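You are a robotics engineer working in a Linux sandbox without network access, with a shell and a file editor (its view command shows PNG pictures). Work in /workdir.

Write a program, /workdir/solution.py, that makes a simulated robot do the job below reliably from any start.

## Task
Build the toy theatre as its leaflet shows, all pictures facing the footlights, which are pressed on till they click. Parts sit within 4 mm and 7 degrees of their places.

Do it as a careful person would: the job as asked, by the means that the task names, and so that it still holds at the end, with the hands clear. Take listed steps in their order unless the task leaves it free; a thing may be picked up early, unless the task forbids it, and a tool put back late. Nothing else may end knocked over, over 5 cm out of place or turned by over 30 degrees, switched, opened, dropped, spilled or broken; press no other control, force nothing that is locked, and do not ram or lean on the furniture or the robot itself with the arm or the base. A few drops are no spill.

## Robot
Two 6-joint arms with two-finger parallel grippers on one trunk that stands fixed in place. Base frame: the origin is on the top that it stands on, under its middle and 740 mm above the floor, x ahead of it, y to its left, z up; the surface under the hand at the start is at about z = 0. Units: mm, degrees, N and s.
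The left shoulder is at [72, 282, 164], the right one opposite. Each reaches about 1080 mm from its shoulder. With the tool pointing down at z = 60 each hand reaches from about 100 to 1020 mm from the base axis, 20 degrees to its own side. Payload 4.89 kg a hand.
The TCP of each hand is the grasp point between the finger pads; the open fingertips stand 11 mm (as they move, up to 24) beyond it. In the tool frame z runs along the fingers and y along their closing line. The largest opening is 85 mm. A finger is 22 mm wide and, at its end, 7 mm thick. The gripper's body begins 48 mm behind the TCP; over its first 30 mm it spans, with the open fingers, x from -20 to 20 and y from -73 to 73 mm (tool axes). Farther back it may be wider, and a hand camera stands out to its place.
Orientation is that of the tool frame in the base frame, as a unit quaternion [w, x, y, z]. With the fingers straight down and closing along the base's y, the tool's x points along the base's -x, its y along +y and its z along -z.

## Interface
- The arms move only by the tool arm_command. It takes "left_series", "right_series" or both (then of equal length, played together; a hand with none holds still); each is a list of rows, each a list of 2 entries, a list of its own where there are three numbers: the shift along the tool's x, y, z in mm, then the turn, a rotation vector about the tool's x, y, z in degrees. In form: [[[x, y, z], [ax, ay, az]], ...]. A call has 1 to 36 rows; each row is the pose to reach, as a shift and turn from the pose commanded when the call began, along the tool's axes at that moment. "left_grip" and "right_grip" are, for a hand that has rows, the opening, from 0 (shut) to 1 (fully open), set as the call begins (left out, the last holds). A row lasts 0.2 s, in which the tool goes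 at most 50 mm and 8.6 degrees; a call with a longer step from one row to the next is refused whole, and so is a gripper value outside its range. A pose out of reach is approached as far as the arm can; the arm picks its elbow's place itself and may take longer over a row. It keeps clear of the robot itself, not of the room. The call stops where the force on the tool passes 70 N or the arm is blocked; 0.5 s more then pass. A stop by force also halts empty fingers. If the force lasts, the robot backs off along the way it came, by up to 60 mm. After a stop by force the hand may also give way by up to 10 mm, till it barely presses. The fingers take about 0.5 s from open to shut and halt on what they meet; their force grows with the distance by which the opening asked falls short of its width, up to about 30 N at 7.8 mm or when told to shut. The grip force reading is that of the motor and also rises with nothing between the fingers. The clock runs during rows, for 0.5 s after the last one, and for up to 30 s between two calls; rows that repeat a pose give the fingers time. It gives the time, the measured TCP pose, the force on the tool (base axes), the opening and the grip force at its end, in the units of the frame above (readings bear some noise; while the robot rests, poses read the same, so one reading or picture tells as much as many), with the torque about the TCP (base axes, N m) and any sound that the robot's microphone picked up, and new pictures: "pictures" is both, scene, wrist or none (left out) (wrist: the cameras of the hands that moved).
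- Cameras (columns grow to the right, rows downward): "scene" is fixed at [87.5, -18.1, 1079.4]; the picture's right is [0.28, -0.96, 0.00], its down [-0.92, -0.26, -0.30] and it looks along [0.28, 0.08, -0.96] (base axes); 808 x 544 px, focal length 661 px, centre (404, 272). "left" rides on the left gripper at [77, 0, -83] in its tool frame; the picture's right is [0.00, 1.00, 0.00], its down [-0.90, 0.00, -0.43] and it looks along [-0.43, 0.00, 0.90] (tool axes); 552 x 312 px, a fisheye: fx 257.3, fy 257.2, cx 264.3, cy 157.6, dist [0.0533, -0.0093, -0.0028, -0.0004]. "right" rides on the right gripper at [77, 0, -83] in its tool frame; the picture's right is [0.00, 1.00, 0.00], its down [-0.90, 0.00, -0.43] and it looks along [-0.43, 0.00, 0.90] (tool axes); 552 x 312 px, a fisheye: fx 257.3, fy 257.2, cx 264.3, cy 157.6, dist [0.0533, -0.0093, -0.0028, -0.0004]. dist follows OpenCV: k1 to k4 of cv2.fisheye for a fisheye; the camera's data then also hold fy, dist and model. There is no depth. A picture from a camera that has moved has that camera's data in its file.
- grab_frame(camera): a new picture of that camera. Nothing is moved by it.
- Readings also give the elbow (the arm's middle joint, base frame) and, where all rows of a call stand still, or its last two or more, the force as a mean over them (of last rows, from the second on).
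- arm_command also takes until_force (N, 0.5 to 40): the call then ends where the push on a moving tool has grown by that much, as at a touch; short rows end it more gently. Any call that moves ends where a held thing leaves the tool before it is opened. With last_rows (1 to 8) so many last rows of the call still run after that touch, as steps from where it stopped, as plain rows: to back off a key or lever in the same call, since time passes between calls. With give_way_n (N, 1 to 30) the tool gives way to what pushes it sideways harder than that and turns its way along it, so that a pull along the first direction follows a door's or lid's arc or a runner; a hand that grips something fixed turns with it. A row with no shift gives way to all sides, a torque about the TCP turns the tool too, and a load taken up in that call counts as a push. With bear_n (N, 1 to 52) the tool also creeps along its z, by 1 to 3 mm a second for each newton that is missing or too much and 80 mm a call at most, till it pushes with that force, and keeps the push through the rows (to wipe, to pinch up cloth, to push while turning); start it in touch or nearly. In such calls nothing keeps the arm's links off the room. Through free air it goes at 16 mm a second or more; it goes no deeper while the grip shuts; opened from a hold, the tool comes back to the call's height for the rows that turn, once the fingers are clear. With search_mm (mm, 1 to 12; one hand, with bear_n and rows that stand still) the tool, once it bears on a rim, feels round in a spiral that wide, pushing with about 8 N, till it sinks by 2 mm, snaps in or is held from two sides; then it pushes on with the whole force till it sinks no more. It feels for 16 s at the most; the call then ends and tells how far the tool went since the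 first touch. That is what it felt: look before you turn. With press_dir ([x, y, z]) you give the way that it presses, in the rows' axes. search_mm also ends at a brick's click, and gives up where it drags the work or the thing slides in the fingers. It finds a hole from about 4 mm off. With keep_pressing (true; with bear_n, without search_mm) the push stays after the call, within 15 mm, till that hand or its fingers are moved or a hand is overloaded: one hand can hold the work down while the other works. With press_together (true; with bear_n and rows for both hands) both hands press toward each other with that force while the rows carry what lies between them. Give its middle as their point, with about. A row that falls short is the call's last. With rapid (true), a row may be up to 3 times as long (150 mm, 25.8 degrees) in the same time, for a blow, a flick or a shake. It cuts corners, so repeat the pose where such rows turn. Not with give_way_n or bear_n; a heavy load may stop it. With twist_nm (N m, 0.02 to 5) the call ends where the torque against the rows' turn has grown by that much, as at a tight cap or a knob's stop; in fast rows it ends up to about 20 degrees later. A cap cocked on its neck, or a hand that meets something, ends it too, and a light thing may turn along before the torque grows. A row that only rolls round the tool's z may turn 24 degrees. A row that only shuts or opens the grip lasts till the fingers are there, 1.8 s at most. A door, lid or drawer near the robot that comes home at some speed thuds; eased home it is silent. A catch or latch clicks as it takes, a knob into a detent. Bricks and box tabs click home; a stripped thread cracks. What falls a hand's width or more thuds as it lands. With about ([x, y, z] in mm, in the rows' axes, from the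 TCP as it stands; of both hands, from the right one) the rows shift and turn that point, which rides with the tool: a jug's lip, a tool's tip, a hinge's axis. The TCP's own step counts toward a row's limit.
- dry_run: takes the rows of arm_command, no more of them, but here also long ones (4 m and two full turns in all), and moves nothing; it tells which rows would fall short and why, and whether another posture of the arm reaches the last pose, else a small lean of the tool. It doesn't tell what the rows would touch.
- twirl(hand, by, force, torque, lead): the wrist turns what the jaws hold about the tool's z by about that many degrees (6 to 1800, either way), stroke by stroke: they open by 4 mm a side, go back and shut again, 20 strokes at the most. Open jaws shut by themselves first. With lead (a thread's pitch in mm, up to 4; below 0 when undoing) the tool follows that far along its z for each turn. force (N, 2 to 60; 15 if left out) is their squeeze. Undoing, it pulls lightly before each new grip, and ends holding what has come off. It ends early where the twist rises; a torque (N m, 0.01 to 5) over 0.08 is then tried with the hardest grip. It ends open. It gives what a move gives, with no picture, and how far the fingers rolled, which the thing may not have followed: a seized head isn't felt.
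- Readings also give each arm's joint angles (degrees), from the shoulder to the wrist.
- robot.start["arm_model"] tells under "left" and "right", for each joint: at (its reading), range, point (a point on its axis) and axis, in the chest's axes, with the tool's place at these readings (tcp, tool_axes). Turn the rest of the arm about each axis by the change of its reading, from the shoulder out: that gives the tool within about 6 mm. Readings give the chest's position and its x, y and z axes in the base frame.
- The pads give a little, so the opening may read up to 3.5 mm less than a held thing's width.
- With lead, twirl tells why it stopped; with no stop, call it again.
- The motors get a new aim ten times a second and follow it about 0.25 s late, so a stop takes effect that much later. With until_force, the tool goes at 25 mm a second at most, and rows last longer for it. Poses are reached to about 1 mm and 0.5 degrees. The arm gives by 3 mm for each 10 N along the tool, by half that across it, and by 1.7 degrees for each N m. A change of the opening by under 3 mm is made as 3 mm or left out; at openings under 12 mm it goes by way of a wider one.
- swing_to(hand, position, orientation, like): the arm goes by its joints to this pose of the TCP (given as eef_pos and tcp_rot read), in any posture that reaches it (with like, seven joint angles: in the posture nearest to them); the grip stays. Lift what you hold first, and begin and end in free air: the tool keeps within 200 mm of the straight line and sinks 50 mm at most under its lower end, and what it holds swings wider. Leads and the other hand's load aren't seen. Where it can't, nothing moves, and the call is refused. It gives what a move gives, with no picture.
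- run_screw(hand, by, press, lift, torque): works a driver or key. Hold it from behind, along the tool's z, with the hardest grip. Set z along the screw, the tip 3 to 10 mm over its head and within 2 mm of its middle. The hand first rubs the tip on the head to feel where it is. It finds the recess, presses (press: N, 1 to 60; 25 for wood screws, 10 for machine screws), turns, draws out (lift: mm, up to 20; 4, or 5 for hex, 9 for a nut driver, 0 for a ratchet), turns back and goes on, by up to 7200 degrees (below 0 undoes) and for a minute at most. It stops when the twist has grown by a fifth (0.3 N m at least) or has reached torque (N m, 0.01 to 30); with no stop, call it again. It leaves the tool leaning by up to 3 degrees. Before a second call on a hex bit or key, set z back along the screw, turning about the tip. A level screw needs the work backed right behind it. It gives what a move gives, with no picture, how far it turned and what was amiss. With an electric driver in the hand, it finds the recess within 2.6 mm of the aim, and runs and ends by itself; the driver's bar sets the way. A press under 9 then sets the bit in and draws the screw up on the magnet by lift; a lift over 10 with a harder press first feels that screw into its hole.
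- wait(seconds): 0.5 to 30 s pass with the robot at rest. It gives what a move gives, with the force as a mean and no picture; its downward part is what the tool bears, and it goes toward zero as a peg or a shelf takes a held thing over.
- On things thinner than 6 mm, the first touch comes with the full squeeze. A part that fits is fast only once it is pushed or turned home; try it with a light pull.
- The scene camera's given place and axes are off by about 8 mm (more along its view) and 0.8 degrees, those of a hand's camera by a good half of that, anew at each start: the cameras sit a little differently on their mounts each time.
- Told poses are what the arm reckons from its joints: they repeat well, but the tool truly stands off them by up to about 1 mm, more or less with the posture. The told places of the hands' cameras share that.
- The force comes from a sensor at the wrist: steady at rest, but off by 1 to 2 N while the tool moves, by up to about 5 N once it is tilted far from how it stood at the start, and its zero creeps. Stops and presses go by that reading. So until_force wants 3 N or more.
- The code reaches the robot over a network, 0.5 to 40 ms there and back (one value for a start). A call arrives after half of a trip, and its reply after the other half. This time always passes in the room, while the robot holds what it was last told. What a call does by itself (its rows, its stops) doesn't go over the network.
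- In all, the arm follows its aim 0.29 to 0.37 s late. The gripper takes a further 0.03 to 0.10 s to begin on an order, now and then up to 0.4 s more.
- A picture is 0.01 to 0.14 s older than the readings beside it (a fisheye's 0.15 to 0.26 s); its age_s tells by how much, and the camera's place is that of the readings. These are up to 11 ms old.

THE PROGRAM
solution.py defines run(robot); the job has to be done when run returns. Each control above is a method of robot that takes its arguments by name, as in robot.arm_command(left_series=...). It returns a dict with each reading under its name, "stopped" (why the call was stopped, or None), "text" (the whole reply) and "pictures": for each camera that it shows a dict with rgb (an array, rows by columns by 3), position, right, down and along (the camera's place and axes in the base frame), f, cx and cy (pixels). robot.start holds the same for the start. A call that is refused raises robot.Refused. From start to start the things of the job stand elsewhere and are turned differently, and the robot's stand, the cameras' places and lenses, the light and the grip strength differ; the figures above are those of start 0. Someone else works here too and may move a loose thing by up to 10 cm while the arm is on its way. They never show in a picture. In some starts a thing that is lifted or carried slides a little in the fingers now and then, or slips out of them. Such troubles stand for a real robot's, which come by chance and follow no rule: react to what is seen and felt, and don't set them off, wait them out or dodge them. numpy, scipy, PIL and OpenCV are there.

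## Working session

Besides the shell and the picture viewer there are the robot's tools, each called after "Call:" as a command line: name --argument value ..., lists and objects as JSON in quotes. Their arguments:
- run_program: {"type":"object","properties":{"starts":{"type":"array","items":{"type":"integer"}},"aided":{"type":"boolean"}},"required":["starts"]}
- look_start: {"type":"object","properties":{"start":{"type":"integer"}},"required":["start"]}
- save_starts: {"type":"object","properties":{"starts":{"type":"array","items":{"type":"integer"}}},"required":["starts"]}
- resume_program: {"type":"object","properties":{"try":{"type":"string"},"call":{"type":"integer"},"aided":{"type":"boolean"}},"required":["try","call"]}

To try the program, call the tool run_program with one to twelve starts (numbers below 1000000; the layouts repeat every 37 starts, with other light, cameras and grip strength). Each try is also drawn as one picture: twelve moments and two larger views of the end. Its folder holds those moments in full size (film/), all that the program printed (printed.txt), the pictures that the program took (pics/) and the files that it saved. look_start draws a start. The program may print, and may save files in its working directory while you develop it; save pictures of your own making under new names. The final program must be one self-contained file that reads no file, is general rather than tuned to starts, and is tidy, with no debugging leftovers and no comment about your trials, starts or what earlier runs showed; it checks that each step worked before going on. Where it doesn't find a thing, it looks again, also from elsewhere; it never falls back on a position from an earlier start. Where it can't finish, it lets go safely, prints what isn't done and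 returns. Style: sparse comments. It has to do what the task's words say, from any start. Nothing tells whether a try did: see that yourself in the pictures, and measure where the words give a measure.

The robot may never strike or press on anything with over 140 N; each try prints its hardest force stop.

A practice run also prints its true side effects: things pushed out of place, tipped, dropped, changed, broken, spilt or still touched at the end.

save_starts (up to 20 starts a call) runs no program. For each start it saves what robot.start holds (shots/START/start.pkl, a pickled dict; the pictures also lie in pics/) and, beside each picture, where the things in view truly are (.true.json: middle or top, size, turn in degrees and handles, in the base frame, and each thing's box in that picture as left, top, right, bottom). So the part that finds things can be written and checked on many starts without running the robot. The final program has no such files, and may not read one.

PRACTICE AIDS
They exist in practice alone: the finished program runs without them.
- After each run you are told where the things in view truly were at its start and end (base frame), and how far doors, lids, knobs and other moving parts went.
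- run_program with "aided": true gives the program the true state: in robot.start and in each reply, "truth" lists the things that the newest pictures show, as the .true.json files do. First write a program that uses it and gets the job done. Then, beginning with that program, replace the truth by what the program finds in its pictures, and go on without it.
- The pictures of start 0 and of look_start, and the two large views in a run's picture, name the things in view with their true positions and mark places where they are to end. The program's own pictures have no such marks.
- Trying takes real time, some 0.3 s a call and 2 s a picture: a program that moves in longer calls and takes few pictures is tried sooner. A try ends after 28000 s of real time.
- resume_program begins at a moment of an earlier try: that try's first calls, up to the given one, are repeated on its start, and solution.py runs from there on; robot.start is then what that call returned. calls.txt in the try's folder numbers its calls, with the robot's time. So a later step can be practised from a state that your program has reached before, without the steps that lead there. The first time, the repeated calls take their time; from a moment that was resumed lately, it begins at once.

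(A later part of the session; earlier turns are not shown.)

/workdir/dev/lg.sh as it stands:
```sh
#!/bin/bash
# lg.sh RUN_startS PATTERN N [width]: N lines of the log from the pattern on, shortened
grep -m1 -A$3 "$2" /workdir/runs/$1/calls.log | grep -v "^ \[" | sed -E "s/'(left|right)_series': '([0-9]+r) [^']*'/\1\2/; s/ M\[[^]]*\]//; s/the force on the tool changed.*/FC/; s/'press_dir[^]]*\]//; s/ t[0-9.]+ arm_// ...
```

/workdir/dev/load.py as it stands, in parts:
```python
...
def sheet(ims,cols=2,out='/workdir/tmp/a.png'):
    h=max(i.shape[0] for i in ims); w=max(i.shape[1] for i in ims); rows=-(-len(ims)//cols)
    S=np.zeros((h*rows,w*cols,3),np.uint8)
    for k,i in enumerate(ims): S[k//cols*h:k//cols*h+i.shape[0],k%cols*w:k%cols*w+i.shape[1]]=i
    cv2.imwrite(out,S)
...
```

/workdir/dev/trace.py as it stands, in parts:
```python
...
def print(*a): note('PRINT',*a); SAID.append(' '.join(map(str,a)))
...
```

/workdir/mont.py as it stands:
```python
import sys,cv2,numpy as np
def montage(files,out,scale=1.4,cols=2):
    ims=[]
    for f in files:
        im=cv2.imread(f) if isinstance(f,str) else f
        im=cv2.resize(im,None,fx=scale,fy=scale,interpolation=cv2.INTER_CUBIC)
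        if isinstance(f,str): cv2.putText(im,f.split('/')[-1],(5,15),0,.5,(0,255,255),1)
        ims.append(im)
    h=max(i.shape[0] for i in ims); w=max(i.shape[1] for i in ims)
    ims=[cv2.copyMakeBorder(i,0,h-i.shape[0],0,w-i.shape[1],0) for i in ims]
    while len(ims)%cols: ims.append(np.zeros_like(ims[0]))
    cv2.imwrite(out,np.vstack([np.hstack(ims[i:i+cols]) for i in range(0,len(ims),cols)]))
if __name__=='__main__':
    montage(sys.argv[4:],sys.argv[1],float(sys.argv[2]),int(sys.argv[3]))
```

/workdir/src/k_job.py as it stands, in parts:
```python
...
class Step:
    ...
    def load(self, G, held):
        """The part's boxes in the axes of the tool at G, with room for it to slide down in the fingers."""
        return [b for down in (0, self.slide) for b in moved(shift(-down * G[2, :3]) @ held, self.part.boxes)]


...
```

```bash
cd /workdir; for r in 018_start26 018_start7 020_start10 020_start11 020_start19; do echo "== $r"; grep -B7 "has slipped" runs/$r/calls.log | grep -v "^ \[" | sed -E "s/'(left|right)_series': '([0-9]+r) [^']*'/\1\2/; s/ M\[[^]]*\]//; s/the force on the tool changed.*/FC/; s/'press_dir[^]]*\]//; s/ t[0-9.]+ arm_//; s/'pictures': 'wrist'/P/; s/'(left|right)_grip': ([0-9.]{3,4})[0-9]*/g\2/; s/'until_force': /uf/; s/stopped in row [0-9]+ \([a-z ]*\)://; s/ F\[[^]]*, ([^],]*)\]/ F\1/" | cut -c1-170; done
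```

```text
== 018_start26
58 {left7r, uf8} -> [137.4, 296.3, 28.7] w28.8 F0.3 
59 {left1r} -> [137.4, 296.3, 28.8] w28.8 F0.4 
60 {left1r} -> [138.5, 295.9, 28.0] w28.8 F0.1 
61 {left4r, g0.0} -> [138.6, 295.9, 28.1] w16.0 F1.0 
62 {left5r} -> [137.9, 295.9, 64.3] w16.0 F-0.3 
# > set_aside left footlight -30
63 {left22r} -> [229.0, 235.8, 79.2] w0.0 F0.5  the held thing left the tool; the commanded pose is now the measured one
# PRINT footlight 2: it has slipped out of the left hand
== 018_start7
# agreement 1v finial => 0.87
# > take left loose finial 25 T(399.0,280.1,47.9|y-180.0 t180)
347 {left1r} -> [398.7, 280.3, 77.7] w28.5 F0.5 
348 {left6r, uf8} -> [399.1, 280.4, 48.1] w28.5 F0.1 
349 {left1r} -> [399.1, 280.4, 48.2] w28.5 F0.2 
350 {left4r, g0.0} -> [399.1, 280.4, 48.2] w16.3 F0.1 
351 {left5r} -> [398.5, 280.2, 83.9] w0.0 F0.0  the held thing left the tool; the commanded pose is now the measured one
# PRINT finial 1: it has slipped out of the left hand
== 020_start10
# > take left sky sky T(501.4,279.4,111.0|y90.1 t180)
214 {left1r} -> [501.3, 278.4, 170.9] w16.8 F-0.1 
215 {left1r} -> [501.8, 279.6, 170.6] w16.8 F0.0 
216 {left12r, uf8} -> [501.6, 279.5, 110.8] w16.8 F-0.3 
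217 {left1r} -> [501.6, 279.6, 110.9] w16.8 F-0.1 
218 {left4r, g0.0} -> [501.2, 279.5, 110.9] w2.7 F0.1 
219 {left6r} -> [500.9, 279.7, 164.1] w0.0 F-0.7  the held thing left the tool; the commanded pose is now the measured one
# PRINT sky: it has slipped out of the left hand
== 020_start11
# refit . panels => 0.89
# > take left waves waves T(290.9,278.9,49.5|y89.9 t180)
89 {left1r} -> [291.6, 279.1, 89.0] w16.0 F0.0 
90 {left8r, uf8} -> [290.9, 278.9, 49.2] w16.0 F0.6 
91 {left1r} -> [290.9, 278.9, 49.2] w16.0 F0.2 
92 {left4r, g0.0} -> [290.9, 278.9, 49.2] w2.7 F0.1 
93 {left6r} -> [290.9, 278.9, 101.6] w0.0 F-0.6  the held thing left the tool; the commanded pose is now the measured one
# PRINT waves: it has slipped out of the left hand
== 020_start19
# refit . panels => 0.89
# > take left waves waves T(290.8,279.7,49.5|y90.0 t180)
91 {left1r} -> [291.1, 279.9, 89.7] w15.9 F-0.1 
92 {left8r, uf8} -> [291.1, 280.0, 49.8] w15.9 F0.1 
93 {left1r} -> [291.2, 280.0, 49.9] w15.9 F0.1 
94 {left4r, g0.0} -> [291.1, 280.0, 49.9] w2.7 F0.6 
95 {left6r} -> [290.7, 279.6, 102.8] w0.0 F0.0  the held thing left the tool; the commanded pose is now the measured one
# PRINT waves: it has slipped out of the left hand
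```

```bash
cd /workdir; ls runs/020_start11/film | tail -3; tail -c 900 runs/020_start11/printed.txt; python - <<'E'
import cv2,glob,numpy as np
ims=[]
for r in ('020_start11','020_start19','020_start10'):
    f=sorted(glob.glob(f'runs/{r}/film/*'))
    print(f[-3:]); im=cv2.imread(f[-1]); ims.append(cv2.resize(im,(800,int(800*im.shape[0]/im.shape[1]))))
cv2.imwrite('tmp/a.png',np.hstack(ims))
E
grep -A12 "has slipped" runs/018_start7/calls.log | cut -c1-150 | grep "^#"
```

```text
09_193s.png
10_215s.png
11_247s.png
t is no longer in its rack. Not done: waves, whale, boat, houses, lighthouse, hills, clock tower, fir tree, sky, pillar 1, pillar 2, header, finial 1, finial 2.
['runs/020_start11/film/09_193s.png', 'runs/020_start11/film/10_215s.png', 'runs/020_start11/film/11_247s.png']
['runs/020_start19/film/09_193s.png', 'runs/020_start19/film/10_229s.png', 'runs/020_start19/film/11_262s.png']
['runs/020_start10/film/09_354s.png', 'runs/020_start10/film/10_438s.png', 'runs/020_start10/film/11_530s.png']
# PRINT finial 1: it has slipped out of the left hand
# > back_off
# fit_knob 2v finial [172.  324.   15.5] => [T(172.0,324.0,0.0|y0.0 t0) 0.05 0.01]
# leads fo:(616,446)0.40,(560,238)0.32,(596,348)0.24,(80,500)0.23,(676,330)0.22,(614,390)0.22 fi:(406,-346)0.15,(225,481)-1.00,(206,454)0.28,(492,358)
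# fit_knob 2v finial [178.  458.   15.5] => [T(184.5,451.0,0.6|y-0.0 t1) 0.91 0.50]
# find finial => [T(184.4,451.2,0.6|y118.4 t0) loose finial 28]
# refine 1v T(184.4,451.2,0.6|y118.4 t0) => [T(184.5,451.2,0.6|y118.4 t0) 0.93]
```

View /workdir/tmp/a.png

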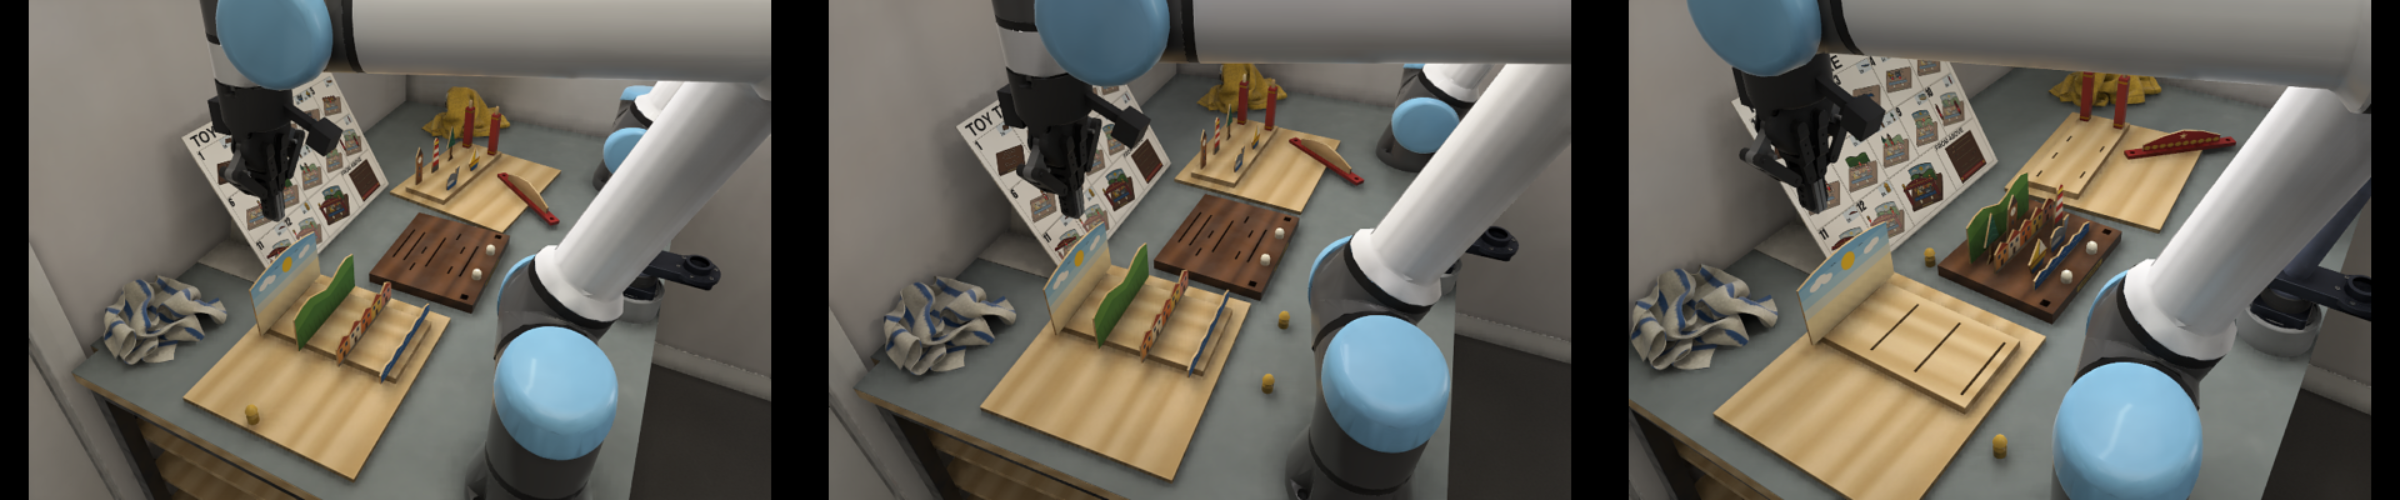

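Call:
run_program --starts '[11,19,42,61,64,51,37,55,63,44,41,46]'

```text
start 11: the program ran to its end; ended at 804 s after 433 calls; force stops 0; side effects: none; picture: runs/027_start11/film.png
truly, at the start (base frame, mm): theatre stage middle [330.0, 35.0, 14.0], turned -89.0 degrees; waves panel middle [291.0, 279.0, 27.0], turned -90.0 degrees; sailing boat figure middle [393.0, -299.0, 44.0], turned -98.0 degrees; whale figure middle [408.0, -201.0, 37.0], turned -98.0 degrees; lighthouse figure middle [471.0, -250.0, 58.0], turned -98.0 degrees; houses panel middle [361.0, 279.0, 41.0], turned -90.0 degrees; fir tree figure middle [461.0, -320.0, 59.0], turned -98.0 degrees; clock tower figure middle [481.0, -181.0, 60.0], turned -98.0 degrees; hills panel middle [431.0, 279.0, 54.0], turned -90.0 degrees; sky panel middle [503.0, 279.0, 68.0], turned -90.0 degrees; pillar middle [379.0, -393.0, 77.0], turned -98.0 degrees; pillar middle [449.0, -404.0, 77.0], turned -98.0 degrees; finial middle [421.0, 485.0, 25.0], turned 55.0 degrees; theatre header middle [249.0, -247.0, 30.0], turned -42.0 degrees; footlight middle [180.0, 406.0, 9.0], turned -106.0 degrees; toy theatre leaflet middle [649.0, 37.0, 133.0], turned -90.0 degrees
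truly, at the end (base frame, mm): theatre stage middle [334.0, 35.0, 14.0], turned -89.0 degrees; waves panel middle [282.0, 34.0, 25.0], turned -89.0 degrees; sailing boat figure middle [303.0, 74.0, 42.0], turned -89.0 degrees; whale figure middle [305.0, 8.0, 35.0], turned -89.0 degrees; lighthouse figure middle [329.0, -29.0, 56.0], turned -89.0 degrees; houses panel middle [348.0, 35.0, 39.0], turned -89.0 degrees; fir tree figure middle [368.0, 95.0, 57.0], turned -89.0 degrees; clock tower figure middle [370.0, 40.0, 58.0], turned -89.0 degrees; hills panel middle [394.0, 36.0, 52.0], turned -89.0 degrees; sky panel middle [414.0, 36.0, 66.0], turned -89.0 degrees; pillar middle [254.0, 131.0, 75.0], turned -88.0 degrees; finial middle [258.0, -64.0, 148.0], turned -167.0 degrees; pillar middle [258.0, -65.0, 75.0], turned -89.0 degrees; finial middle [254.0, 131.0, 148.0], turned -34.0 degrees; theatre header middle [256.0, 32.0, 146.0], turned -89.0 degrees; footlight middle [253.0, 73.0, 29.0], turned -60.0 degrees
The theatre is built.

start 19: the program ran to its end; ended at 844 s after 446 calls; force stops 0; side effects: none; picture: runs/027_start19/film.png
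truly, at the start (base frame, mm): theatre stage middle [338.0, 44.0, 14.0], turned -92.0 degrees; waves panel middle [291.0, 279.0, 27.0], turned -90.0 degrees; sailing boat figure middle [392.0, -288.0, 44.0], turned -94.0 degrees; whale figure middle [398.0, -188.0, 37.0], turned -94.0 degrees; lighthouse figure middle [466.0, -232.0, 58.0], turned -94.0 degrees; houses panel middle [361.0, 279.0, 41.0], turned -90.0 degrees; fir tree figure middle [461.0, -302.0, 59.0], turned -94.0 degrees; clock tower figure middle [470.0, -163.0, 60.0], turned -94.0 degrees; hills panel middle [431.0, 279.0, 54.0], turned -90.0 degrees; sky panel middle [503.0, 279.0, 68.0], turned -90.0 degrees; pillar middle [386.0, -383.0, 77.0], turned -94.0 degrees; finial middle [197.0, 200.0, 16.0], turned -170.0 degrees; pillar middle [456.0, -387.0, 77.0], turned -94.0 degrees; finial middle [187.0, 324.0, 16.0], turned -50.0 degrees; theatre header middle [235.0, -306.0, 30.0], turned -36.0 degrees; footlight middle [243.0, 341.0, 8.0], turned -92.0 degrees
truly, at the end (base frame, mm): theatre stage middle [339.0, 44.0, 14.0], turned -93.0 degrees; waves panel middle [287.0, 46.0, 25.0], turned -93.0 degrees; sailing boat figure middle [313.0, 86.0, 42.0], turned -93.0 degrees; whale figure middle [308.0, 19.0, 35.0], turned -93.0 degrees; lighthouse figure middle [331.0, -20.0, 56.0], turned -93.0 degrees; houses panel middle [353.0, 43.0, 39.0], turned -93.0 degrees; fir tree figure middle [381.0, 101.0, 57.0], turned -93.0 degrees; clock tower figure middle [378.0, 47.0, 58.0], turned -93.0 degrees; hills panel middle [399.0, 41.0, 52.0], turned -93.0 degrees; sky panel middle [420.0, 40.0, 66.0], turned -93.0 degrees; pillar middle [266.0, 145.0, 75.0], turned -93.0 degrees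; finial middle [266.0, 146.0, 148.0], turned 98.0 degrees; pillar middle [256.0, -50.0, 75.0], turned -93.0 degrees; finial middle [256.0, -50.0, 148.0], turned -83.0 degrees; theatre header middle [262.0, 47.0, 146.0], turned -93.0 degrees; footlight middle [262.0, 88.0, 29.0], turned -7.0 degrees
The theatre is built.

start 42: the program ran to its end; ended at 940 s after 566 calls; force stops 0; side effects: none; picture: runs/027_start42/film.png
truly, at the start (base frame, mm): theatre stage middle [286.0, -16.0, 14.0], turned -90.0 degrees; waves panel middle [241.0, 229.0, 27.0], turned -90.0 degrees; sailing boat figure middle [345.0, -342.0, 44.0], turned -95.0 degrees; whale figure middle [354.0, -242.0, 37.0], turned -95.0 degrees; lighthouse figure middle [420.0, -288.0, 58.0], turned -95.0 degrees; houses panel middle [311.0, 229.0, 41.0], turned -90.0 degrees; fir tree figure middle [414.0, -358.0, 59.0], turned -95.0 degrees; clock tower figure middle [426.0, -218.0, 60.0], turned -95.0 degrees; hills panel middle [381.0, 229.0, 54.0], turned -90.0 degrees; sky panel middle [453.0, 229.0, 68.0], turned -90.0 degrees; pillar middle [337.0, -436.0, 77.0], turned -95.0 degrees; finial middle [449.0, 474.0, 16.0], turned 145.0 degrees; pillar middle [407.0, -442.0, 77.0], turned -95.0 degrees; finial middle [298.0, 415.0, 25.0], turned -48.0 degrees; theatre header middle [224.0, -290.0, 30.0], turned -107.0 degrees; footlight middle [346.0, 469.0, 9.0], turned -130.0 degrees
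truly, at the end (base frame, mm): theatre stage middle [285.0, -15.0, 14.0], turned -90.0 degrees; waves panel middle [233.0, -14.0, 25.0], turned -91.0 degrees; sailing boat figure middle [257.0, 25.0, 42.0], turned -90.0 degrees; whale figure middle [255.0, -41.0, 35.0], turned -91.0 degrees; lighthouse figure middle [278.0, -78.0, 56.0], turned -90.0 degrees; houses panel middle [299.0, -14.0, 39.0], turned -90.0 degrees; fir tree figure middle [321.0, 45.0, 57.0], turned -90.0 degrees; clock tower figure middle [324.0, -10.0, 58.0], turned -90.0 degrees; hills panel middle [345.0, -15.0, 52.0], turned -90.0 degrees; sky panel middle [363.0, -16.0, 66.0], turned -90.0 degrees; pillar middle [208.0, 84.0, 75.0], turned -90.0 degrees; finial middle [208.0, 84.0, 148.0], turned -6.0 degrees; pillar middle [206.0, -112.0, 75.0], turned -90.0 degrees; finial middle [206.0, -112.0, 148.0], turned 52.0 degrees; theatre header middle [207.0, -15.0, 146.0], turned -91.0 degrees; footlight middle [205.0, 26.0, 29.0], turned 67.0 degrees
The theatre is built.

start 61: the program ran to its end; ended at 816 s after 424 calls; force stops 0; side effects: none; picture: runs/027_start61/film.png
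truly, at the start (base frame, mm): theatre stage middle [333.0, 28.0, 14.0], turned -83.0 degrees; waves panel middle [291.0, 279.0, 27.0], turned -90.0 degrees; sailing boat figure middle [413.0, -294.0, 44.0], turned -91.0 degrees; whale figure middle [415.0, -194.0, 37.0], turned -91.0 degrees; lighthouse figure middle [484.0, -235.0, 58.0], turned -91.0 degrees; houses panel middle [361.0, 279.0, 41.0], turned -90.0 degrees; fir tree figure middle [483.0, -305.0, 59.0], turned -91.0 degrees; clock tower figure middle [485.0, -165.0, 60.0], turned -91.0 degrees; hills panel middle [431.0, 279.0, 54.0], turned -90.0 degrees; sky panel middle [503.0, 279.0, 68.0], turned -90.0 degrees; pillar middle [412.0, -389.0, 77.0], turned -91.0 degrees; finial middle [500.0, 134.0, 16.0], turned 43.0 degrees; pillar middle [482.0, -390.0, 77.0], turned -91.0 degrees; finial middle [269.0, 487.0, 25.0], turned -141.0 degrees; theatre header middle [230.0, -308.0, 29.0], turned -176.0 degrees; footlight middle [259.0, 429.0, 18.0], turned 5.0 degrees
truly, at the end (base frame, mm): theatre stage middle [334.0, 29.0, 14.0], turned -83.0 degrees; waves panel middle [282.0, 22.0, 25.0], turned -83.0 degrees; sailing boat figure middle [299.0, 65.0, 42.0], turned -83.0 degrees; whale figure middle [307.0, -1.0, 35.0], turned -83.0 degrees; lighthouse figure middle [336.0, -35.0, 56.0], turned -83.0 degrees; houses panel middle [348.0, 31.0, 39.0], turned -83.0 degrees; fir tree figure middle [364.0, 93.0, 57.0], turned -83.0 degrees; clock tower figure middle [369.0, 39.0, 58.0], turned -83.0 degrees; hills panel middle [393.0, 36.0, 52.0], turned -83.0 degrees; sky panel middle [413.0, 38.0, 66.0], turned -83.0 degrees; pillar middle [244.0, 117.0, 75.0], turned -83.0 degrees;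 finial middle [244.0, 117.0, 148.0], turned -40.0 degrees; pillar middle [269.0, -78.0, 75.0], turned -83.0 degrees; finial middle [269.0, -77.0, 148.0], turned 75.0 degrees; theatre header middle [257.0, 19.0, 146.0], turned -83.0 degrees; footlight middle [249.0, 59.0, 29.0], turned -94.0 degrees
The theatre is built.

start 64: the program ran to its end; ended at 833 s after 456 calls; force stops 0; side effects: none; picture: runs/027_start64/film.png
truly, at the start (base frame, mm): theatre stage middle [289.0, 36.0, 14.0], turned -89.0 degrees; waves panel middle [241.0, 279.0, 27.0], turned -90.0 degrees; sailing boat figure middle [337.0, -292.0, 44.0], turned -84.0 degrees; whale figure middle [327.0, -194.0, 37.0], turned -84.0 degrees; lighthouse figure middle [401.0, -226.0, 58.0], turned -84.0 degrees; houses panel middle [311.0, 279.0, 41.0], turned -90.0 degrees; fir tree figure middle [408.0, -295.0, 59.0], turned -84.0 degrees; clock tower figure middle [394.0, -156.0, 60.0], turned -84.0 degrees; hills panel middle [381.0, 279.0, 54.0], turned -90.0 degrees; sky panel middle [453.0, 279.0, 68.0], turned -90.0 degrees; pillar middle [347.0, -387.0, 77.0], turned -84.0 degrees; finial middle [210.0, 354.0, 25.0], turned -18.0 degrees; pillar middle [417.0, -380.0, 77.0], turned -84.0 degrees; finial middle [432.0, 96.0, 16.0], turned 158.0 degrees; theatre header middle [134.0, -177.0, 28.0], turned -4.0 degrees; footlight middle [283.0, 385.0, 18.0], turned -148.0 degrees
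truly, at the end (base frame, mm): theatre stage middle [288.0, 37.0, 14.0], turned -89.0 degrees; waves panel middle [236.0, 37.0, 25.0], turned -89.0 degrees; sailing boat figure middle [257.0, 77.0, 42.0], turned -89.0 degrees; whale figure middle [258.0, 10.0, 35.0], turned -90.0 degrees; lighthouse figure middle [280.0, -27.0, 56.0], turned -89.0 degrees; houses panel middle [302.0, 37.0, 39.0], turned -90.0 degrees; fir tree figure middle [321.0, 98.0, 57.0], turned -89.0 degrees; clock tower figure middle [324.0, 43.0, 58.0], turned -89.0 degrees; hills panel middle [346.0, 38.0, 52.0], turned -89.0 degrees; sky panel middle [370.0, 38.0, 66.0], turned -89.0 degrees; pillar middle [209.0, 134.0, 75.0], turned -89.0 degrees; finial middle [210.0, -62.0, 148.0], turned 161.0 degrees; pillar middle [211.0, -62.0, 75.0], turned -89.0 degrees; finial middle [209.0, 134.0, 148.0], turned 68.0 degrees; theatre header middle [210.0, 37.0, 146.0], turned -90.0 degrees; footlight middle [208.0, -4.0, 29.0], turned 111.0 degrees
The theatre is built.

start 51: the program ran to its end; ended at 1112 s after 594 calls; force stops 0; side effects: none; picture: runs/027_start51/film.png
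truly, at the start (base frame, mm): theatre stage middle [321.0, 17.0, 14.0], turned -90.0 degrees; waves panel middle [291.0, 279.0, 27.0], turned -90.0 degrees; sailing boat figure middle [393.0, -300.0, 44.0], turned -92.0 degrees; whale figure middle [396.0, -201.0, 37.0], turned -92.0 degrees; lighthouse figure middle [465.0, -242.0, 58.0], turned -92.0 degrees; houses panel middle [361.0, 279.0, 41.0], turned -90.0 degrees; fir tree figure middle [463.0, -312.0, 59.0], turned -92.0 degrees; clock tower figure middle [467.0, -172.0, 60.0], turned -92.0 degrees; hills panel middle [431.0, 279.0, 54.0], turned -90.0 degrees; sky panel middle [503.0, 279.0, 68.0], turned -90.0 degrees; pillar middle [391.0, -395.0, 77.0], turned -92.0 degrees; finial middle [306.0, 408.0, 25.0], turned 41.0 degrees; pillar middle [461.0, -397.0, 77.0], turned -92.0 degrees; theatre header middle [343.0, -277.0, 30.0], turned -93.0 degrees; footlight middle [201.0, 410.0, 9.0], turned 3.0 degrees; footlight middle [425.0, 492.0, 18.0], turned -45.0 degrees
truly, at the end (base frame, mm): theatre stage middle [323.0, 19.0, 14.0], turned -90.0 degrees; waves panel middle [271.0, 18.0, 25.0], turned -90.0 degrees; sailing boat figure middle [293.0, 59.0, 42.0], turned -90.0 degrees; whale figure middle [293.0, -8.0, 35.0], turned -90.0 degrees; lighthouse figure middle [318.0, -45.0, 56.0], turned -90.0 degrees; houses panel middle [337.0, 19.0, 39.0], turned -90.0 degrees; fir tree figure middle [359.0, 79.0, 57.0], turned -90.0 degrees; clock tower figure middle [359.0, 23.0, 58.0], turned -90.0 degrees; hills panel middle [381.0, 19.0, 52.0], turned -90.0 degrees; sky panel middle [403.0, 20.0, 66.0], turned -90.0 degrees; pillar middle [245.0, 116.0, 75.0], turned -90.0 degrees;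 finial middle [244.0, 116.0, 148.0], turned -48.0 degrees; pillar middle [246.0, -80.0, 75.0], turned -90.0 degrees; finial middle [246.0, -80.0, 148.0], turned -42.0 degrees; theatre header middle [245.0, 17.0, 146.0], turned -90.0 degrees; footlight middle [243.0, 58.0, 29.0], turned 93.0 degrees
finial 2: no loose finial is in sight | The theatre is built.

start 37: the program ran to its end; ended at 623 s after 349 calls; force stops 0; side effects: none; picture: runs/027_start37/film.png
truly, at the start (base frame, mm): theatre stage middle [336.0, 134.0, 14.0], turned -90.0 degrees; waves panel middle [291.0, 379.0, 27.0], turned -90.0 degrees; sailing boat figure middle [417.0, -190.0, 44.0], turned -89.0 degrees; whale figure middle [415.0, -90.0, 37.0], turned -89.0 degrees; lighthouse figure middle [486.0, -128.0, 58.0], turned -89.0 degrees; houses panel middle [361.0, 379.0, 41.0], turned -90.0 degrees; fir tree figure middle [487.0, -198.0, 59.0], turned -89.0 degrees; clock tower figure middle [484.0, -58.0, 60.0], turned -89.0 degrees; hills panel middle [431.0, 379.0, 54.0], turned -90.0 degrees; sky panel middle [503.0, 379.0, 68.0], turned -90.0 degrees; pillar middle [419.0, -285.0, 77.0], turned -89.0 degrees; finial middle [263.0, 430.0, 25.0], turned -16.0 degrees; pillar middle [489.0, -283.0, 77.0], turned -89.0 degrees; finial middle [159.0, 480.0, 16.0], turned -86.0 degrees; theatre header middle [224.0, -16.0, 28.0], turned -3.0 degrees; footlight middle [314.0, 254.0, 9.0], turned 158.0 degrees
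truly, at the end (base frame, mm): theatre stage middle [338.0, 133.0, 14.0], turned -90.0 degrees; waves panel middle [286.0, 134.0, 25.0], turned -90.0 degrees; sailing boat figure middle [308.0, 173.0, 42.0], turned -90.0 degrees; whale figure middle [308.0, 107.0, 35.0], turned -90.0 degrees; lighthouse figure middle [329.0, 69.0, 56.0], turned -90.0 degrees; houses panel middle [352.0, 133.0, 39.0], turned -90.0 degrees; fir tree figure middle [374.0, 193.0, 57.0], turned -90.0 degrees; clock tower figure middle [373.0, 139.0, 58.0], turned -90.0 degrees; hills panel middle [395.0, 133.0, 52.0], turned -90.0 degrees; sky panel middle [419.0, 133.0, 66.0], turned -90.0 degrees; pillar middle [260.0, 232.0, 75.0], turned -90.0 degrees; finial middle [263.0, 430.0, 25.0], turned -16.0 degrees; pillar middle [363.0, -21.0, 77.0], turned -90.0 degrees; finial middle [159.0, 480.0, 16.0], turned -86.0 degrees; theatre header middle [224.0, -16.0, 28.0], turned -3.0 degrees; footlight middle [258.0, 174.0, 29.0], turned 171.0 degrees
r 2: it is no longer in its rack | pillar 2: it is no longer in its rack | Stopped: it is no longer in its rack. Not done: pillar 2, header, finial 1, finial 2.

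start 55: the program ran to its end; ended at 992 s after 587 calls; force stops 0; side effects: none; picture: runs/027_start55/film.png
truly, at the start (base frame, mm): theatre stage middle [216.0, 88.0, 14.0], turned -94.0 degrees; waves panel middle [191.0, 329.0, 27.0], turned -90.0 degrees; sailing boat figure middle [302.0, -232.0, 44.0], turned -89.0 degrees; whale figure middle [301.0, -133.0, 37.0], turned -89.0 degrees; lighthouse figure middle [371.0, -172.0, 58.0], turned -89.0 degrees; houses panel middle [261.0, 329.0, 41.0], turned -90.0 degrees; fir tree figure middle [372.0, -242.0, 59.0], turned -89.0 degrees; clock tower figure middle [371.0, -102.0, 60.0], turned -89.0 degrees; hills panel middle [331.0, 329.0, 54.0], turned -90.0 degrees; sky panel middle [403.0, 329.0, 68.0], turned -90.0 degrees; pillar middle [303.0, -327.0, 77.0], turned -89.0 degrees; finial middle [501.0, 512.0, 16.0], turned 113.0 degrees; pillar middle [373.0, -327.0, 77.0], turned -89.0 degrees; finial middle [159.0, 490.0, 25.0], turned -77.0 degrees; theatre header middle [228.0, -294.0, 30.0], turned 91.0 degrees; footlight middle [137.0, 306.0, 9.0], turned -131.0 degrees
truly, at the end (base frame, mm): theatre stage middle [215.0, 89.0, 14.0], turned -94.0 degrees; waves panel middle [163.0, 93.0, 25.0], turned -94.0 degrees; sailing boat figure middle [187.0, 131.0, 42.0], turned -94.0 degrees; whale figure middle [183.0, 65.0, 35.0], turned -94.0 degrees; lighthouse figure middle [205.0, 26.0, 56.0], turned -94.0 degrees; houses panel middle [228.0, 88.0, 39.0], turned -94.0 degrees; fir tree figure middle [257.0, 147.0, 57.0], turned -94.0 degrees; clock tower figure middle [253.0, 91.0, 58.0], turned -94.0 degrees; hills panel middle [272.0, 85.0, 52.0],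 turned -94.0 degrees; sky panel middle [294.0, 83.0, 66.0], turned -94.0 degrees; pillar middle [144.0, 192.0, 75.0], turned -94.0 degrees; finial middle [143.0, 192.0, 148.0], turned 19.0 degrees; pillar middle [130.0, -3.0, 75.0], turned -94.0 degrees; finial middle [130.0, -4.0, 148.0], turned 159.0 degrees; theatre header middle [136.0, 95.0, 146.0], turned -94.0 degrees; footlight middle [132.0, 55.0, 29.0], turned 168.0 degrees
The theatre is built.

start 63: the program ran to its end; ended at 833 s after 467 calls; force stops 0; side effects: none; picture: runs/027_start63/film.png
truly, at the start (base frame, mm): theatre stage middle [344.0, 28.0, 14.0], turned -90.0 degrees; waves panel middle [291.0, 279.0, 27.0], turned -90.0 degrees; sailing boat figure middle [379.0, -292.0, 44.0], turned -89.0 degrees; whale figure middle [377.0, -192.0, 37.0], turned -89.0 degrees; lighthouse figure middle [448.0, -231.0, 58.0], turned -89.0 degrees; houses panel middle [361.0, 279.0, 41.0], turned -90.0 degrees; fir tree figure middle [449.0, -301.0, 59.0], turned -89.0 degrees; clock tower figure middle [447.0, -161.0, 60.0], turned -89.0 degrees; hills panel middle [431.0, 279.0, 54.0], turned -90.0 degrees; sky panel middle [503.0, 279.0, 68.0], turned -90.0 degrees; pillar middle [380.0, -387.0, 77.0], turned -89.0 degrees; finial middle [149.0, 174.0, 16.0], turned -72.0 degrees; pillar middle [450.0, -386.0, 77.0], turned -89.0 degrees; finial middle [579.0, 424.0, 8.0], turned 57.0 degrees; theatre header middle [236.0, -343.0, 30.0], turned -159.0 degrees; footlight middle [133.0, 300.0, 9.0], turned 41.0 degrees
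truly, at the end (base frame, mm): theatre stage middle [347.0, 29.0, 14.0], turned -91.0 degrees; waves panel middle [295.0, 30.0, 25.0], turned -91.0 degrees; sailing boat figure middle [317.0, 69.0, 42.0], turned -91.0 degrees; whale figure middle [317.0, 3.0, 35.0], turned -91.0 degrees; lighthouse figure middle [338.0, -35.0, 56.0], turned -91.0 degrees; houses panel middle [361.0, 28.0, 39.0], turned -90.0 degrees; fir tree figure middle [381.0, 88.0, 57.0], turned -91.0 degrees; clock tower figure middle [384.0, 34.0, 58.0], turned -91.0 degrees; hills panel middle [405.0, 29.0, 52.0], turned -91.0 degrees; sky panel middle [429.0, 28.0, 66.0], turned -91.0 degrees; pillar middle [270.0, 128.0, 75.0], turned -90.0 degrees; finial middle [270.0, 128.0, 148.0], turned -163.0 degrees; pillar middle [268.0, -68.0, 75.0], turned -91.0 degrees; finial middle [268.0, -68.0, 148.0], turned 4.0 degrees; theatre header middle [269.0, 29.0, 146.0], turned -90.0 degrees; footlight middle [267.0, 69.0, 29.0], turned 129.0 degrees
The theatre is built.

start 44: the program ran to its end; ended at 903 s after 539 calls; force stops 0; side effects: none; picture: runs/027_start44/film.png
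truly, at the start (base frame, mm): theatre stage middle [326.0, 35.0, 14.0], turned -89.0 degrees; waves panel middle [291.0, 279.0, 27.0], turned -90.0 degrees; sailing boat figure middle [400.0, -278.0, 44.0], turned -90.0 degrees; whale figure middle [400.0, -179.0, 37.0], turned -90.0 degrees; lighthouse figure middle [470.0, -219.0, 58.0], turned -90.0 degrees; houses panel middle [361.0, 279.0, 41.0], turned -90.0 degrees; fir tree figure middle [470.0, -289.0, 59.0], turned -90.0 degrees; clock tower figure middle [470.0, -149.0, 60.0], turned -90.0 degrees; hills panel middle [431.0, 279.0, 54.0], turned -90.0 degrees; sky panel middle [503.0, 279.0, 68.0], turned -90.0 degrees; pillar middle [400.0, -373.0, 77.0], turned -90.0 degrees; finial middle [183.0, 334.0, 16.0], turned 161.0 degrees; pillar middle [470.0, -374.0, 77.0], turned -90.0 degrees; finial middle [224.0, 480.0, 16.0], turned -121.0 degrees; theatre header middle [270.0, -366.0, 30.0], turned -109.0 degrees; footlight middle [384.0, 167.0, 8.0], turned 4.0 degrees
truly, at the end (base frame, mm): theatre stage middle [328.0, 36.0, 14.0], turned -89.0 degrees; waves panel middle [276.0, 35.0, 25.0], turned -89.0 degrees; sailing boat figure middle [299.0, 76.0, 42.0], turned -89.0 degrees; whale figure middle [298.0, 9.0, 35.0], turned -89.0 degrees; lighthouse figure middle [319.0, -29.0, 56.0], turned -89.0 degrees; houses panel middle [342.0, 36.0, 39.0], turned -89.0 degrees; fir tree figure middle [363.0, 96.0, 57.0], turned -89.0 degrees; clock tower figure middle [364.0, 41.0, 58.0], turned -89.0 degrees; hills panel middle [388.0, 36.0, 52.0], turned -89.0 degrees; sky panel middle [405.0, 37.0, 66.0], turned -89.0 degrees; pillar middle [249.0, 133.0, 75.0], turned -89.0 degrees; finial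 middle [249.0, 133.0, 148.0], turned 72.0 degrees; pillar middle [251.0, -63.0, 75.0], turned -89.0 degrees; finial middle [251.0, -63.0, 148.0], turned 135.0 degrees; theatre header middle [249.0, 34.0, 146.0], turned -89.0 degrees; footlight middle [247.0, 75.0, 29.0], turned 83.0 degrees
finial 1: it is not where it was | The theatre is built.

start 41: the program ran to its end; ended at 853 s after 465 calls; force stops 0; side effects: none; picture: runs/027_start41/film.png
truly, at the start (base frame, mm): theatre stage middle [349.0, 118.0, 14.0], turned -89.0 degrees; waves panel middle [291.0, 379.0, 27.0], turned -90.0 degrees; sailing boat figure middle [421.0, -191.0, 44.0], turned -90.0 degrees; whale figure middle [421.0, -91.0, 37.0], turned -90.0 degrees; lighthouse figure middle [491.0, -131.0, 58.0], turned -90.0 degrees; houses panel middle [361.0, 379.0, 41.0], turned -90.0 degrees; fir tree figure middle [491.0, -201.0, 59.0], turned -90.0 degrees; clock tower figure middle [491.0, -61.0, 60.0], turned -90.0 degrees; hills panel middle [432.0, 379.0, 54.0], turned -90.0 degrees; sky panel middle [503.0, 379.0, 68.0], turned -90.0 degrees; pillar middle [421.0, -286.0, 77.0], turned -90.0 degrees; finial middle [466.0, 211.0, 8.0], turned 7.0 degrees; pillar middle [491.0, -286.0, 77.0], turned -90.0 degrees; finial middle [185.0, 473.0, 16.0], turned -166.0 degrees; theatre header middle [679.0, -203.0, 21.0], turned -98.0 degrees; footlight middle [180.0, 183.0, 9.0], turned -4.0 degrees
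truly, at the end (base frame, mm): theatre stage middle [351.0, 118.0, 14.0], turned -89.0 degrees; waves panel middle [299.0, 116.0, 25.0], turned -89.0 degrees; sailing boat figure middle [320.0, 157.0, 42.0], turned -88.0 degrees; whale figure middle [322.0, 91.0, 35.0], turned -89.0 degrees; lighthouse figure middle [344.0, 54.0, 56.0], turned -89.0 degrees; houses panel middle [365.0, 118.0, 39.0], turned -89.0 degrees; fir tree figure middle [388.0, 178.0, 57.0], turned -89.0 degrees; clock tower figure middle [389.0, 124.0, 58.0], turned -89.0 degrees; hills panel middle [411.0, 119.0, 52.0], turned -89.0 degrees; sky panel middle [428.0, 119.0, 66.0], turned -89.0 degrees; pillar middle [271.0, 214.0, 75.0], turned -89.0 degrees; finial middle [276.0, 17.0, 148.0], turned 75.0 degrees; pillar middle [275.0, 18.0, 75.0], turned -89.0 degrees; finial middle [271.0, 213.0, 148.0], turned 0.0 degrees; theatre header middle [273.0, 115.0, 146.0], turned -88.0 degrees; footlight middle [272.0, 76.0, 29.0], turned -93.0 degrees
The theatre is built.

start 46: the program ran to its end; ended at 780 s after 448 calls; force stops 0; side effects: none; picture: runs/027_start46/film.png
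truly, at the start (base frame, mm): theatre stage middle [316.0, -4.0, 14.0], turned -93.0 degrees; waves panel middle [291.0, 229.0, 27.0], turned -90.0 degrees; sailing boat figure middle [389.0, -346.0, 44.0], turned -94.0 degrees; whale figure middle [396.0, -247.0, 37.0], turned -94.0 degrees; lighthouse figure middle [463.0, -292.0, 58.0], turned -94.0 degrees; houses panel middle [361.0, 229.0, 41.0], turned -90.0 degrees; fir tree figure middle [458.0, -361.0, 59.0], turned -94.0 degrees; clock tower figure middle [468.0, -222.0, 60.0], turned -94.0 degrees; hills panel middle [431.0, 229.0, 54.0], turned -90.0 degrees; sky panel middle [503.0, 229.0, 68.0], turned -90.0 degrees; pillar middle [382.0, -441.0, 77.0], turned -94.0 degrees; finial middle [258.0, 274.0, 25.0], turned 29.0 degrees; pillar middle [451.0, -446.0, 77.0], turned -94.0 degrees; finial middle [480.0, 465.0, 8.0], turned -7.0 degrees; theatre header middle [532.0, -365.0, 27.0], turned 66.0 degrees; footlight middle [168.0, 313.0, 9.0], turned -97.0 degrees
truly, at the end (base frame, mm): theatre stage middle [316.0, -4.0, 14.0], turned -93.0 degrees; waves panel middle [265.0, -2.0, 25.0], turned -93.0 degrees; sailing boat figure middle [287.0, 37.0, 42.0], turned -93.0 degrees; whale figure middle [285.0, -29.0, 35.0], turned -93.0 degrees; lighthouse figure middle [305.0, -68.0, 56.0], turned -93.0 degrees; houses panel middle [331.0, -5.0, 39.0], turned -93.0 degrees; fir tree figure middle [357.0, 53.0, 57.0], turned -93.0 degrees; clock tower figure middle [351.0, -1.0, 58.0], turned -93.0 degrees; hills panel middle [377.0, -7.0, 52.0], turned -93.0 degrees; sky panel middle [393.0, -8.0, 66.0], turned -93.0 degrees; pillar middle [244.0, 97.0, 75.0], turned -93.0 degrees; finial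 middle [244.0, 97.0, 148.0], turned -64.0 degrees; pillar middle [233.0, -98.0, 75.0], turned -93.0 degrees; finial middle [234.0, -99.0, 148.0], turned -40.0 degrees; theatre header middle [238.0, 0.0, 146.0], turned -93.0 degrees; footlight middle [239.0, 40.0, 29.0], turned 35.0 degrees
The theatre is built.
```

```bash
cd /workdir; dev/lg.sh 027_start37 "SNAP pillar 2" 70 | grep -v "^#    err" | cut -c1-130; python dev/sum.py 027 | cut -c1-260 | tail -40
```

```text
# SNAP pillar 2 at call 274
275 {right18r, g0.4, P} -> [488.9, -283.0, 188.3] w34.7 F-0.8 
# refit . figures => 0.97
276 {right1r} -> [488.8, -282.9, 188.3] w34.7 F-0.8 
277 {right3r, uf10, P} -> [488.8, -283.0, 188.3] w34.7 F-0.8 
# refit . figures => 0.92
# > take right pillar 2 pillar 2 T(488.6,-282.9,113.0|y-88.8 t180)
278 {right1r} -> [488.8, -282.9, 188.3] w34.7 F-0.9 
279 {right16r, uf8} -> [488.8, -283.0, 112.4] w34.7 F-0.7 
280 {right1r} -> [488.7, -283.0, 112.5] w34.7 F-0.6 
281 {right4r, g0.0} -> [488.7, -283.0, 112.6] w17.9 F-0.2 
282 {right6r} -> [488.0, -282.9, 165.2] w17.9 F-1.4 
# > insert right pillar 2
283 {right15r, P} -> [312.3, 25.3, 286.1] w0.0 F-0.9 heard: thud ;  the held thing left the tool; the commanded pose is now the me
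# PRINT pillar 2: it has slipped out of the right hand
# > back_off
# PRINT pillar 2: it is no longer in its rack
# > back_off
# PRINT pillar 2: it is no longer in its rack
# > back_off
# PRINT pillar 2: it is no longer in its rack
# > back_off
# PRINT pillar 2: it is no longer in its rack
# > back_off
# PRINT pillar 2: it is no longer in its rack
# PRINT Stopped: it is no longer in its rack. Not done: pillar 2, header, finial 1, finial 2.
284 {right14r} -> [399.7, -280.1, 300.2] w0.0 F-0.6 
11 804s/355: fo1@23: R 22 5 1 0 0 | fo2@57: R 22 2 0 0 | hills@183: 47 18 10 0 0 | clock@204: 48 15 13 0 0 | sky@245: 48 13 10 0 0 | fi2@339: 25 -1 [The theatre is built.]
19 844s/364: fo1@23: R R 22 1 0 -1 | boat@123: 48 12 11 1 0 | sky@239: 48 13 11 0 0 | fi2@334: R 24 -1 [The theatre is built.]
37 623s/284: fo1@23: R R 22 2 1 1 | sky@234: 48 13 12 1 0 | p2@274: <thud> LOST@283 [it has slipped out of the right hand] [it is no longer in its rack]!!!! [it is no longer in its rack. ]
41 853s/376: fo1@23: R 22 5 1 0 0 | boat@111: 48 13 11 0 0 | light@152: 48 13 11 2 0 | sky@230: 48 13 13 9 0 | fi1@307: D*3 R 25 -1 | fi2@336: R R 25 -1 [The theatre is built.]
42 940s/378: fo1@23: 21 5 2 1 1 | fo2@43: D*6 R 22 1 0 0 | sky@226: RELOC-panels 48 13 11 0 0 | p1@253: 48 13 10 0 0 | fi1@311: D*90 R x 26 0 | fi2@345: R 26 0 [The theatre is built.]
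44 904s/373: fo1@23: R 22 2 0 0 | waves@71: 48 13 11 2 0 | boat@110: 48 13 10 0 0 | heade@285: D*6 53 17 0 | fi1@305: [it is not where it was] x D*24 R 26 -1 | fi2@343: D*48 R 25 0 [The theatre is built.]
46 780s/346: fo1@23: D*24 R 22 2 1 1 | house@126: 48 13 10 0 0 | fi2@318: R 25 -2 [The theatre is built.]
51 1112s/436: fo1@23: D*18 R 22 2 1 0 | fo2@54: 22 5 1 0 0 | waves@74: 48 12 11 1 0 | whale@94: 48 13 11 0 0 | p1@250: 48 13 11 2 0 | fi2@328: D*3 x x x x x x x x [no loose finial is in sight] R 26 0 [The theatre is built.]
55 992s/420: fo1@23: R 22 1 0 0 | fo2@53: D*57 R R R 21 1 0 0 | waves@113: D*9 48 13 11 2 0 | whale@134: 48 13 11 2 0 | heade@350: 54 16 16 2 0 | fi2@389: D*3 R 25 -1 [The theatre is built.]
61 816s/345: fo1@23: R 22 2 1 1 | fi2@316: R 25 0 [The theatre is built.]
63 833s/367: fo1@23: D*18 R 22 1 0 0 | fo2@53: R 22 1 -1 -1 | waves@82: 48 13 10 0 0 | whale@102: 49 13 11 0 0 | boat@123: 48 14 11 0 0 | hills@183: 48 13 11 0 0 | sky@241: 49 15 13 0 0 | p1@265: 48 13 11 0 0 | fi2@338: R 24 -1 [The theatre is built.]
64 833s/369: fo1@23: R 22 1 1 | fo2@52: R 22 2 0 0 | waves@83: D*3 48 13 0 | sky@233: RELOC-panels 48 13 0 | p2@277: 48 13 10 0 0 | heade@299: 53 17 17 0 0 | fi2@340: R 26 0 [The theatre is built.]
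```

```bash
cd /workdir; ls runs/027_start37/film; grep "^28[23] " runs/027_start37/calls.log | cut -c1-420; python - <<'E'
exec(open('/workdir/dev/load.py').read())
f=sorted(glob.glob('runs/027_start37/film/*')); im=cv2.imread(f[-1])
sheet([im],1)
E
ls runs/027_start37/pics | tail -3
```

```text
00_0s.png
01_25s.png
02_59s.png
03_92s.png
04_118s.png
05_149s.png
06_199s.png
07_250s.png
08_311s.png
09_385s.png
10_507s.png
11_623s.png
282 t616.7 arm_ {'right_series': '6r [0.0, -0.0, -53.0, 0.0, 0.0, 0.0]'} -> [488.0, -282.9, 165.2] w17.9 F[1.1, -0.2, -1.4] M[0.04, 0.18, -0.02] 
283 t619.8 arm_ {'right_series': '15r [-322.3, 182.5, -119.4, -0.1, 0.0, 1.9]', 'pictures': 'wrist'} -> [312.3, 25.3, 286.1] w0.0 F[1.4, -0.1, -0.9] M[0.03, 0.21, -0.02] heard: thud ; stopped in row 13 (right hand): the held thing left the tool; the commanded pose is now the measured one
386_right.png
393_right.json
393_right.png
```

View /workdir/tmp/a.png

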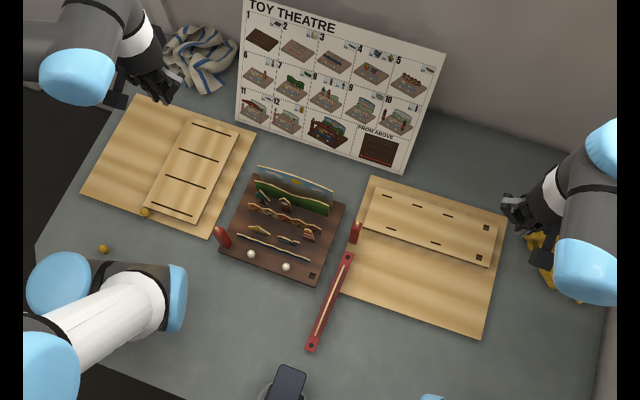

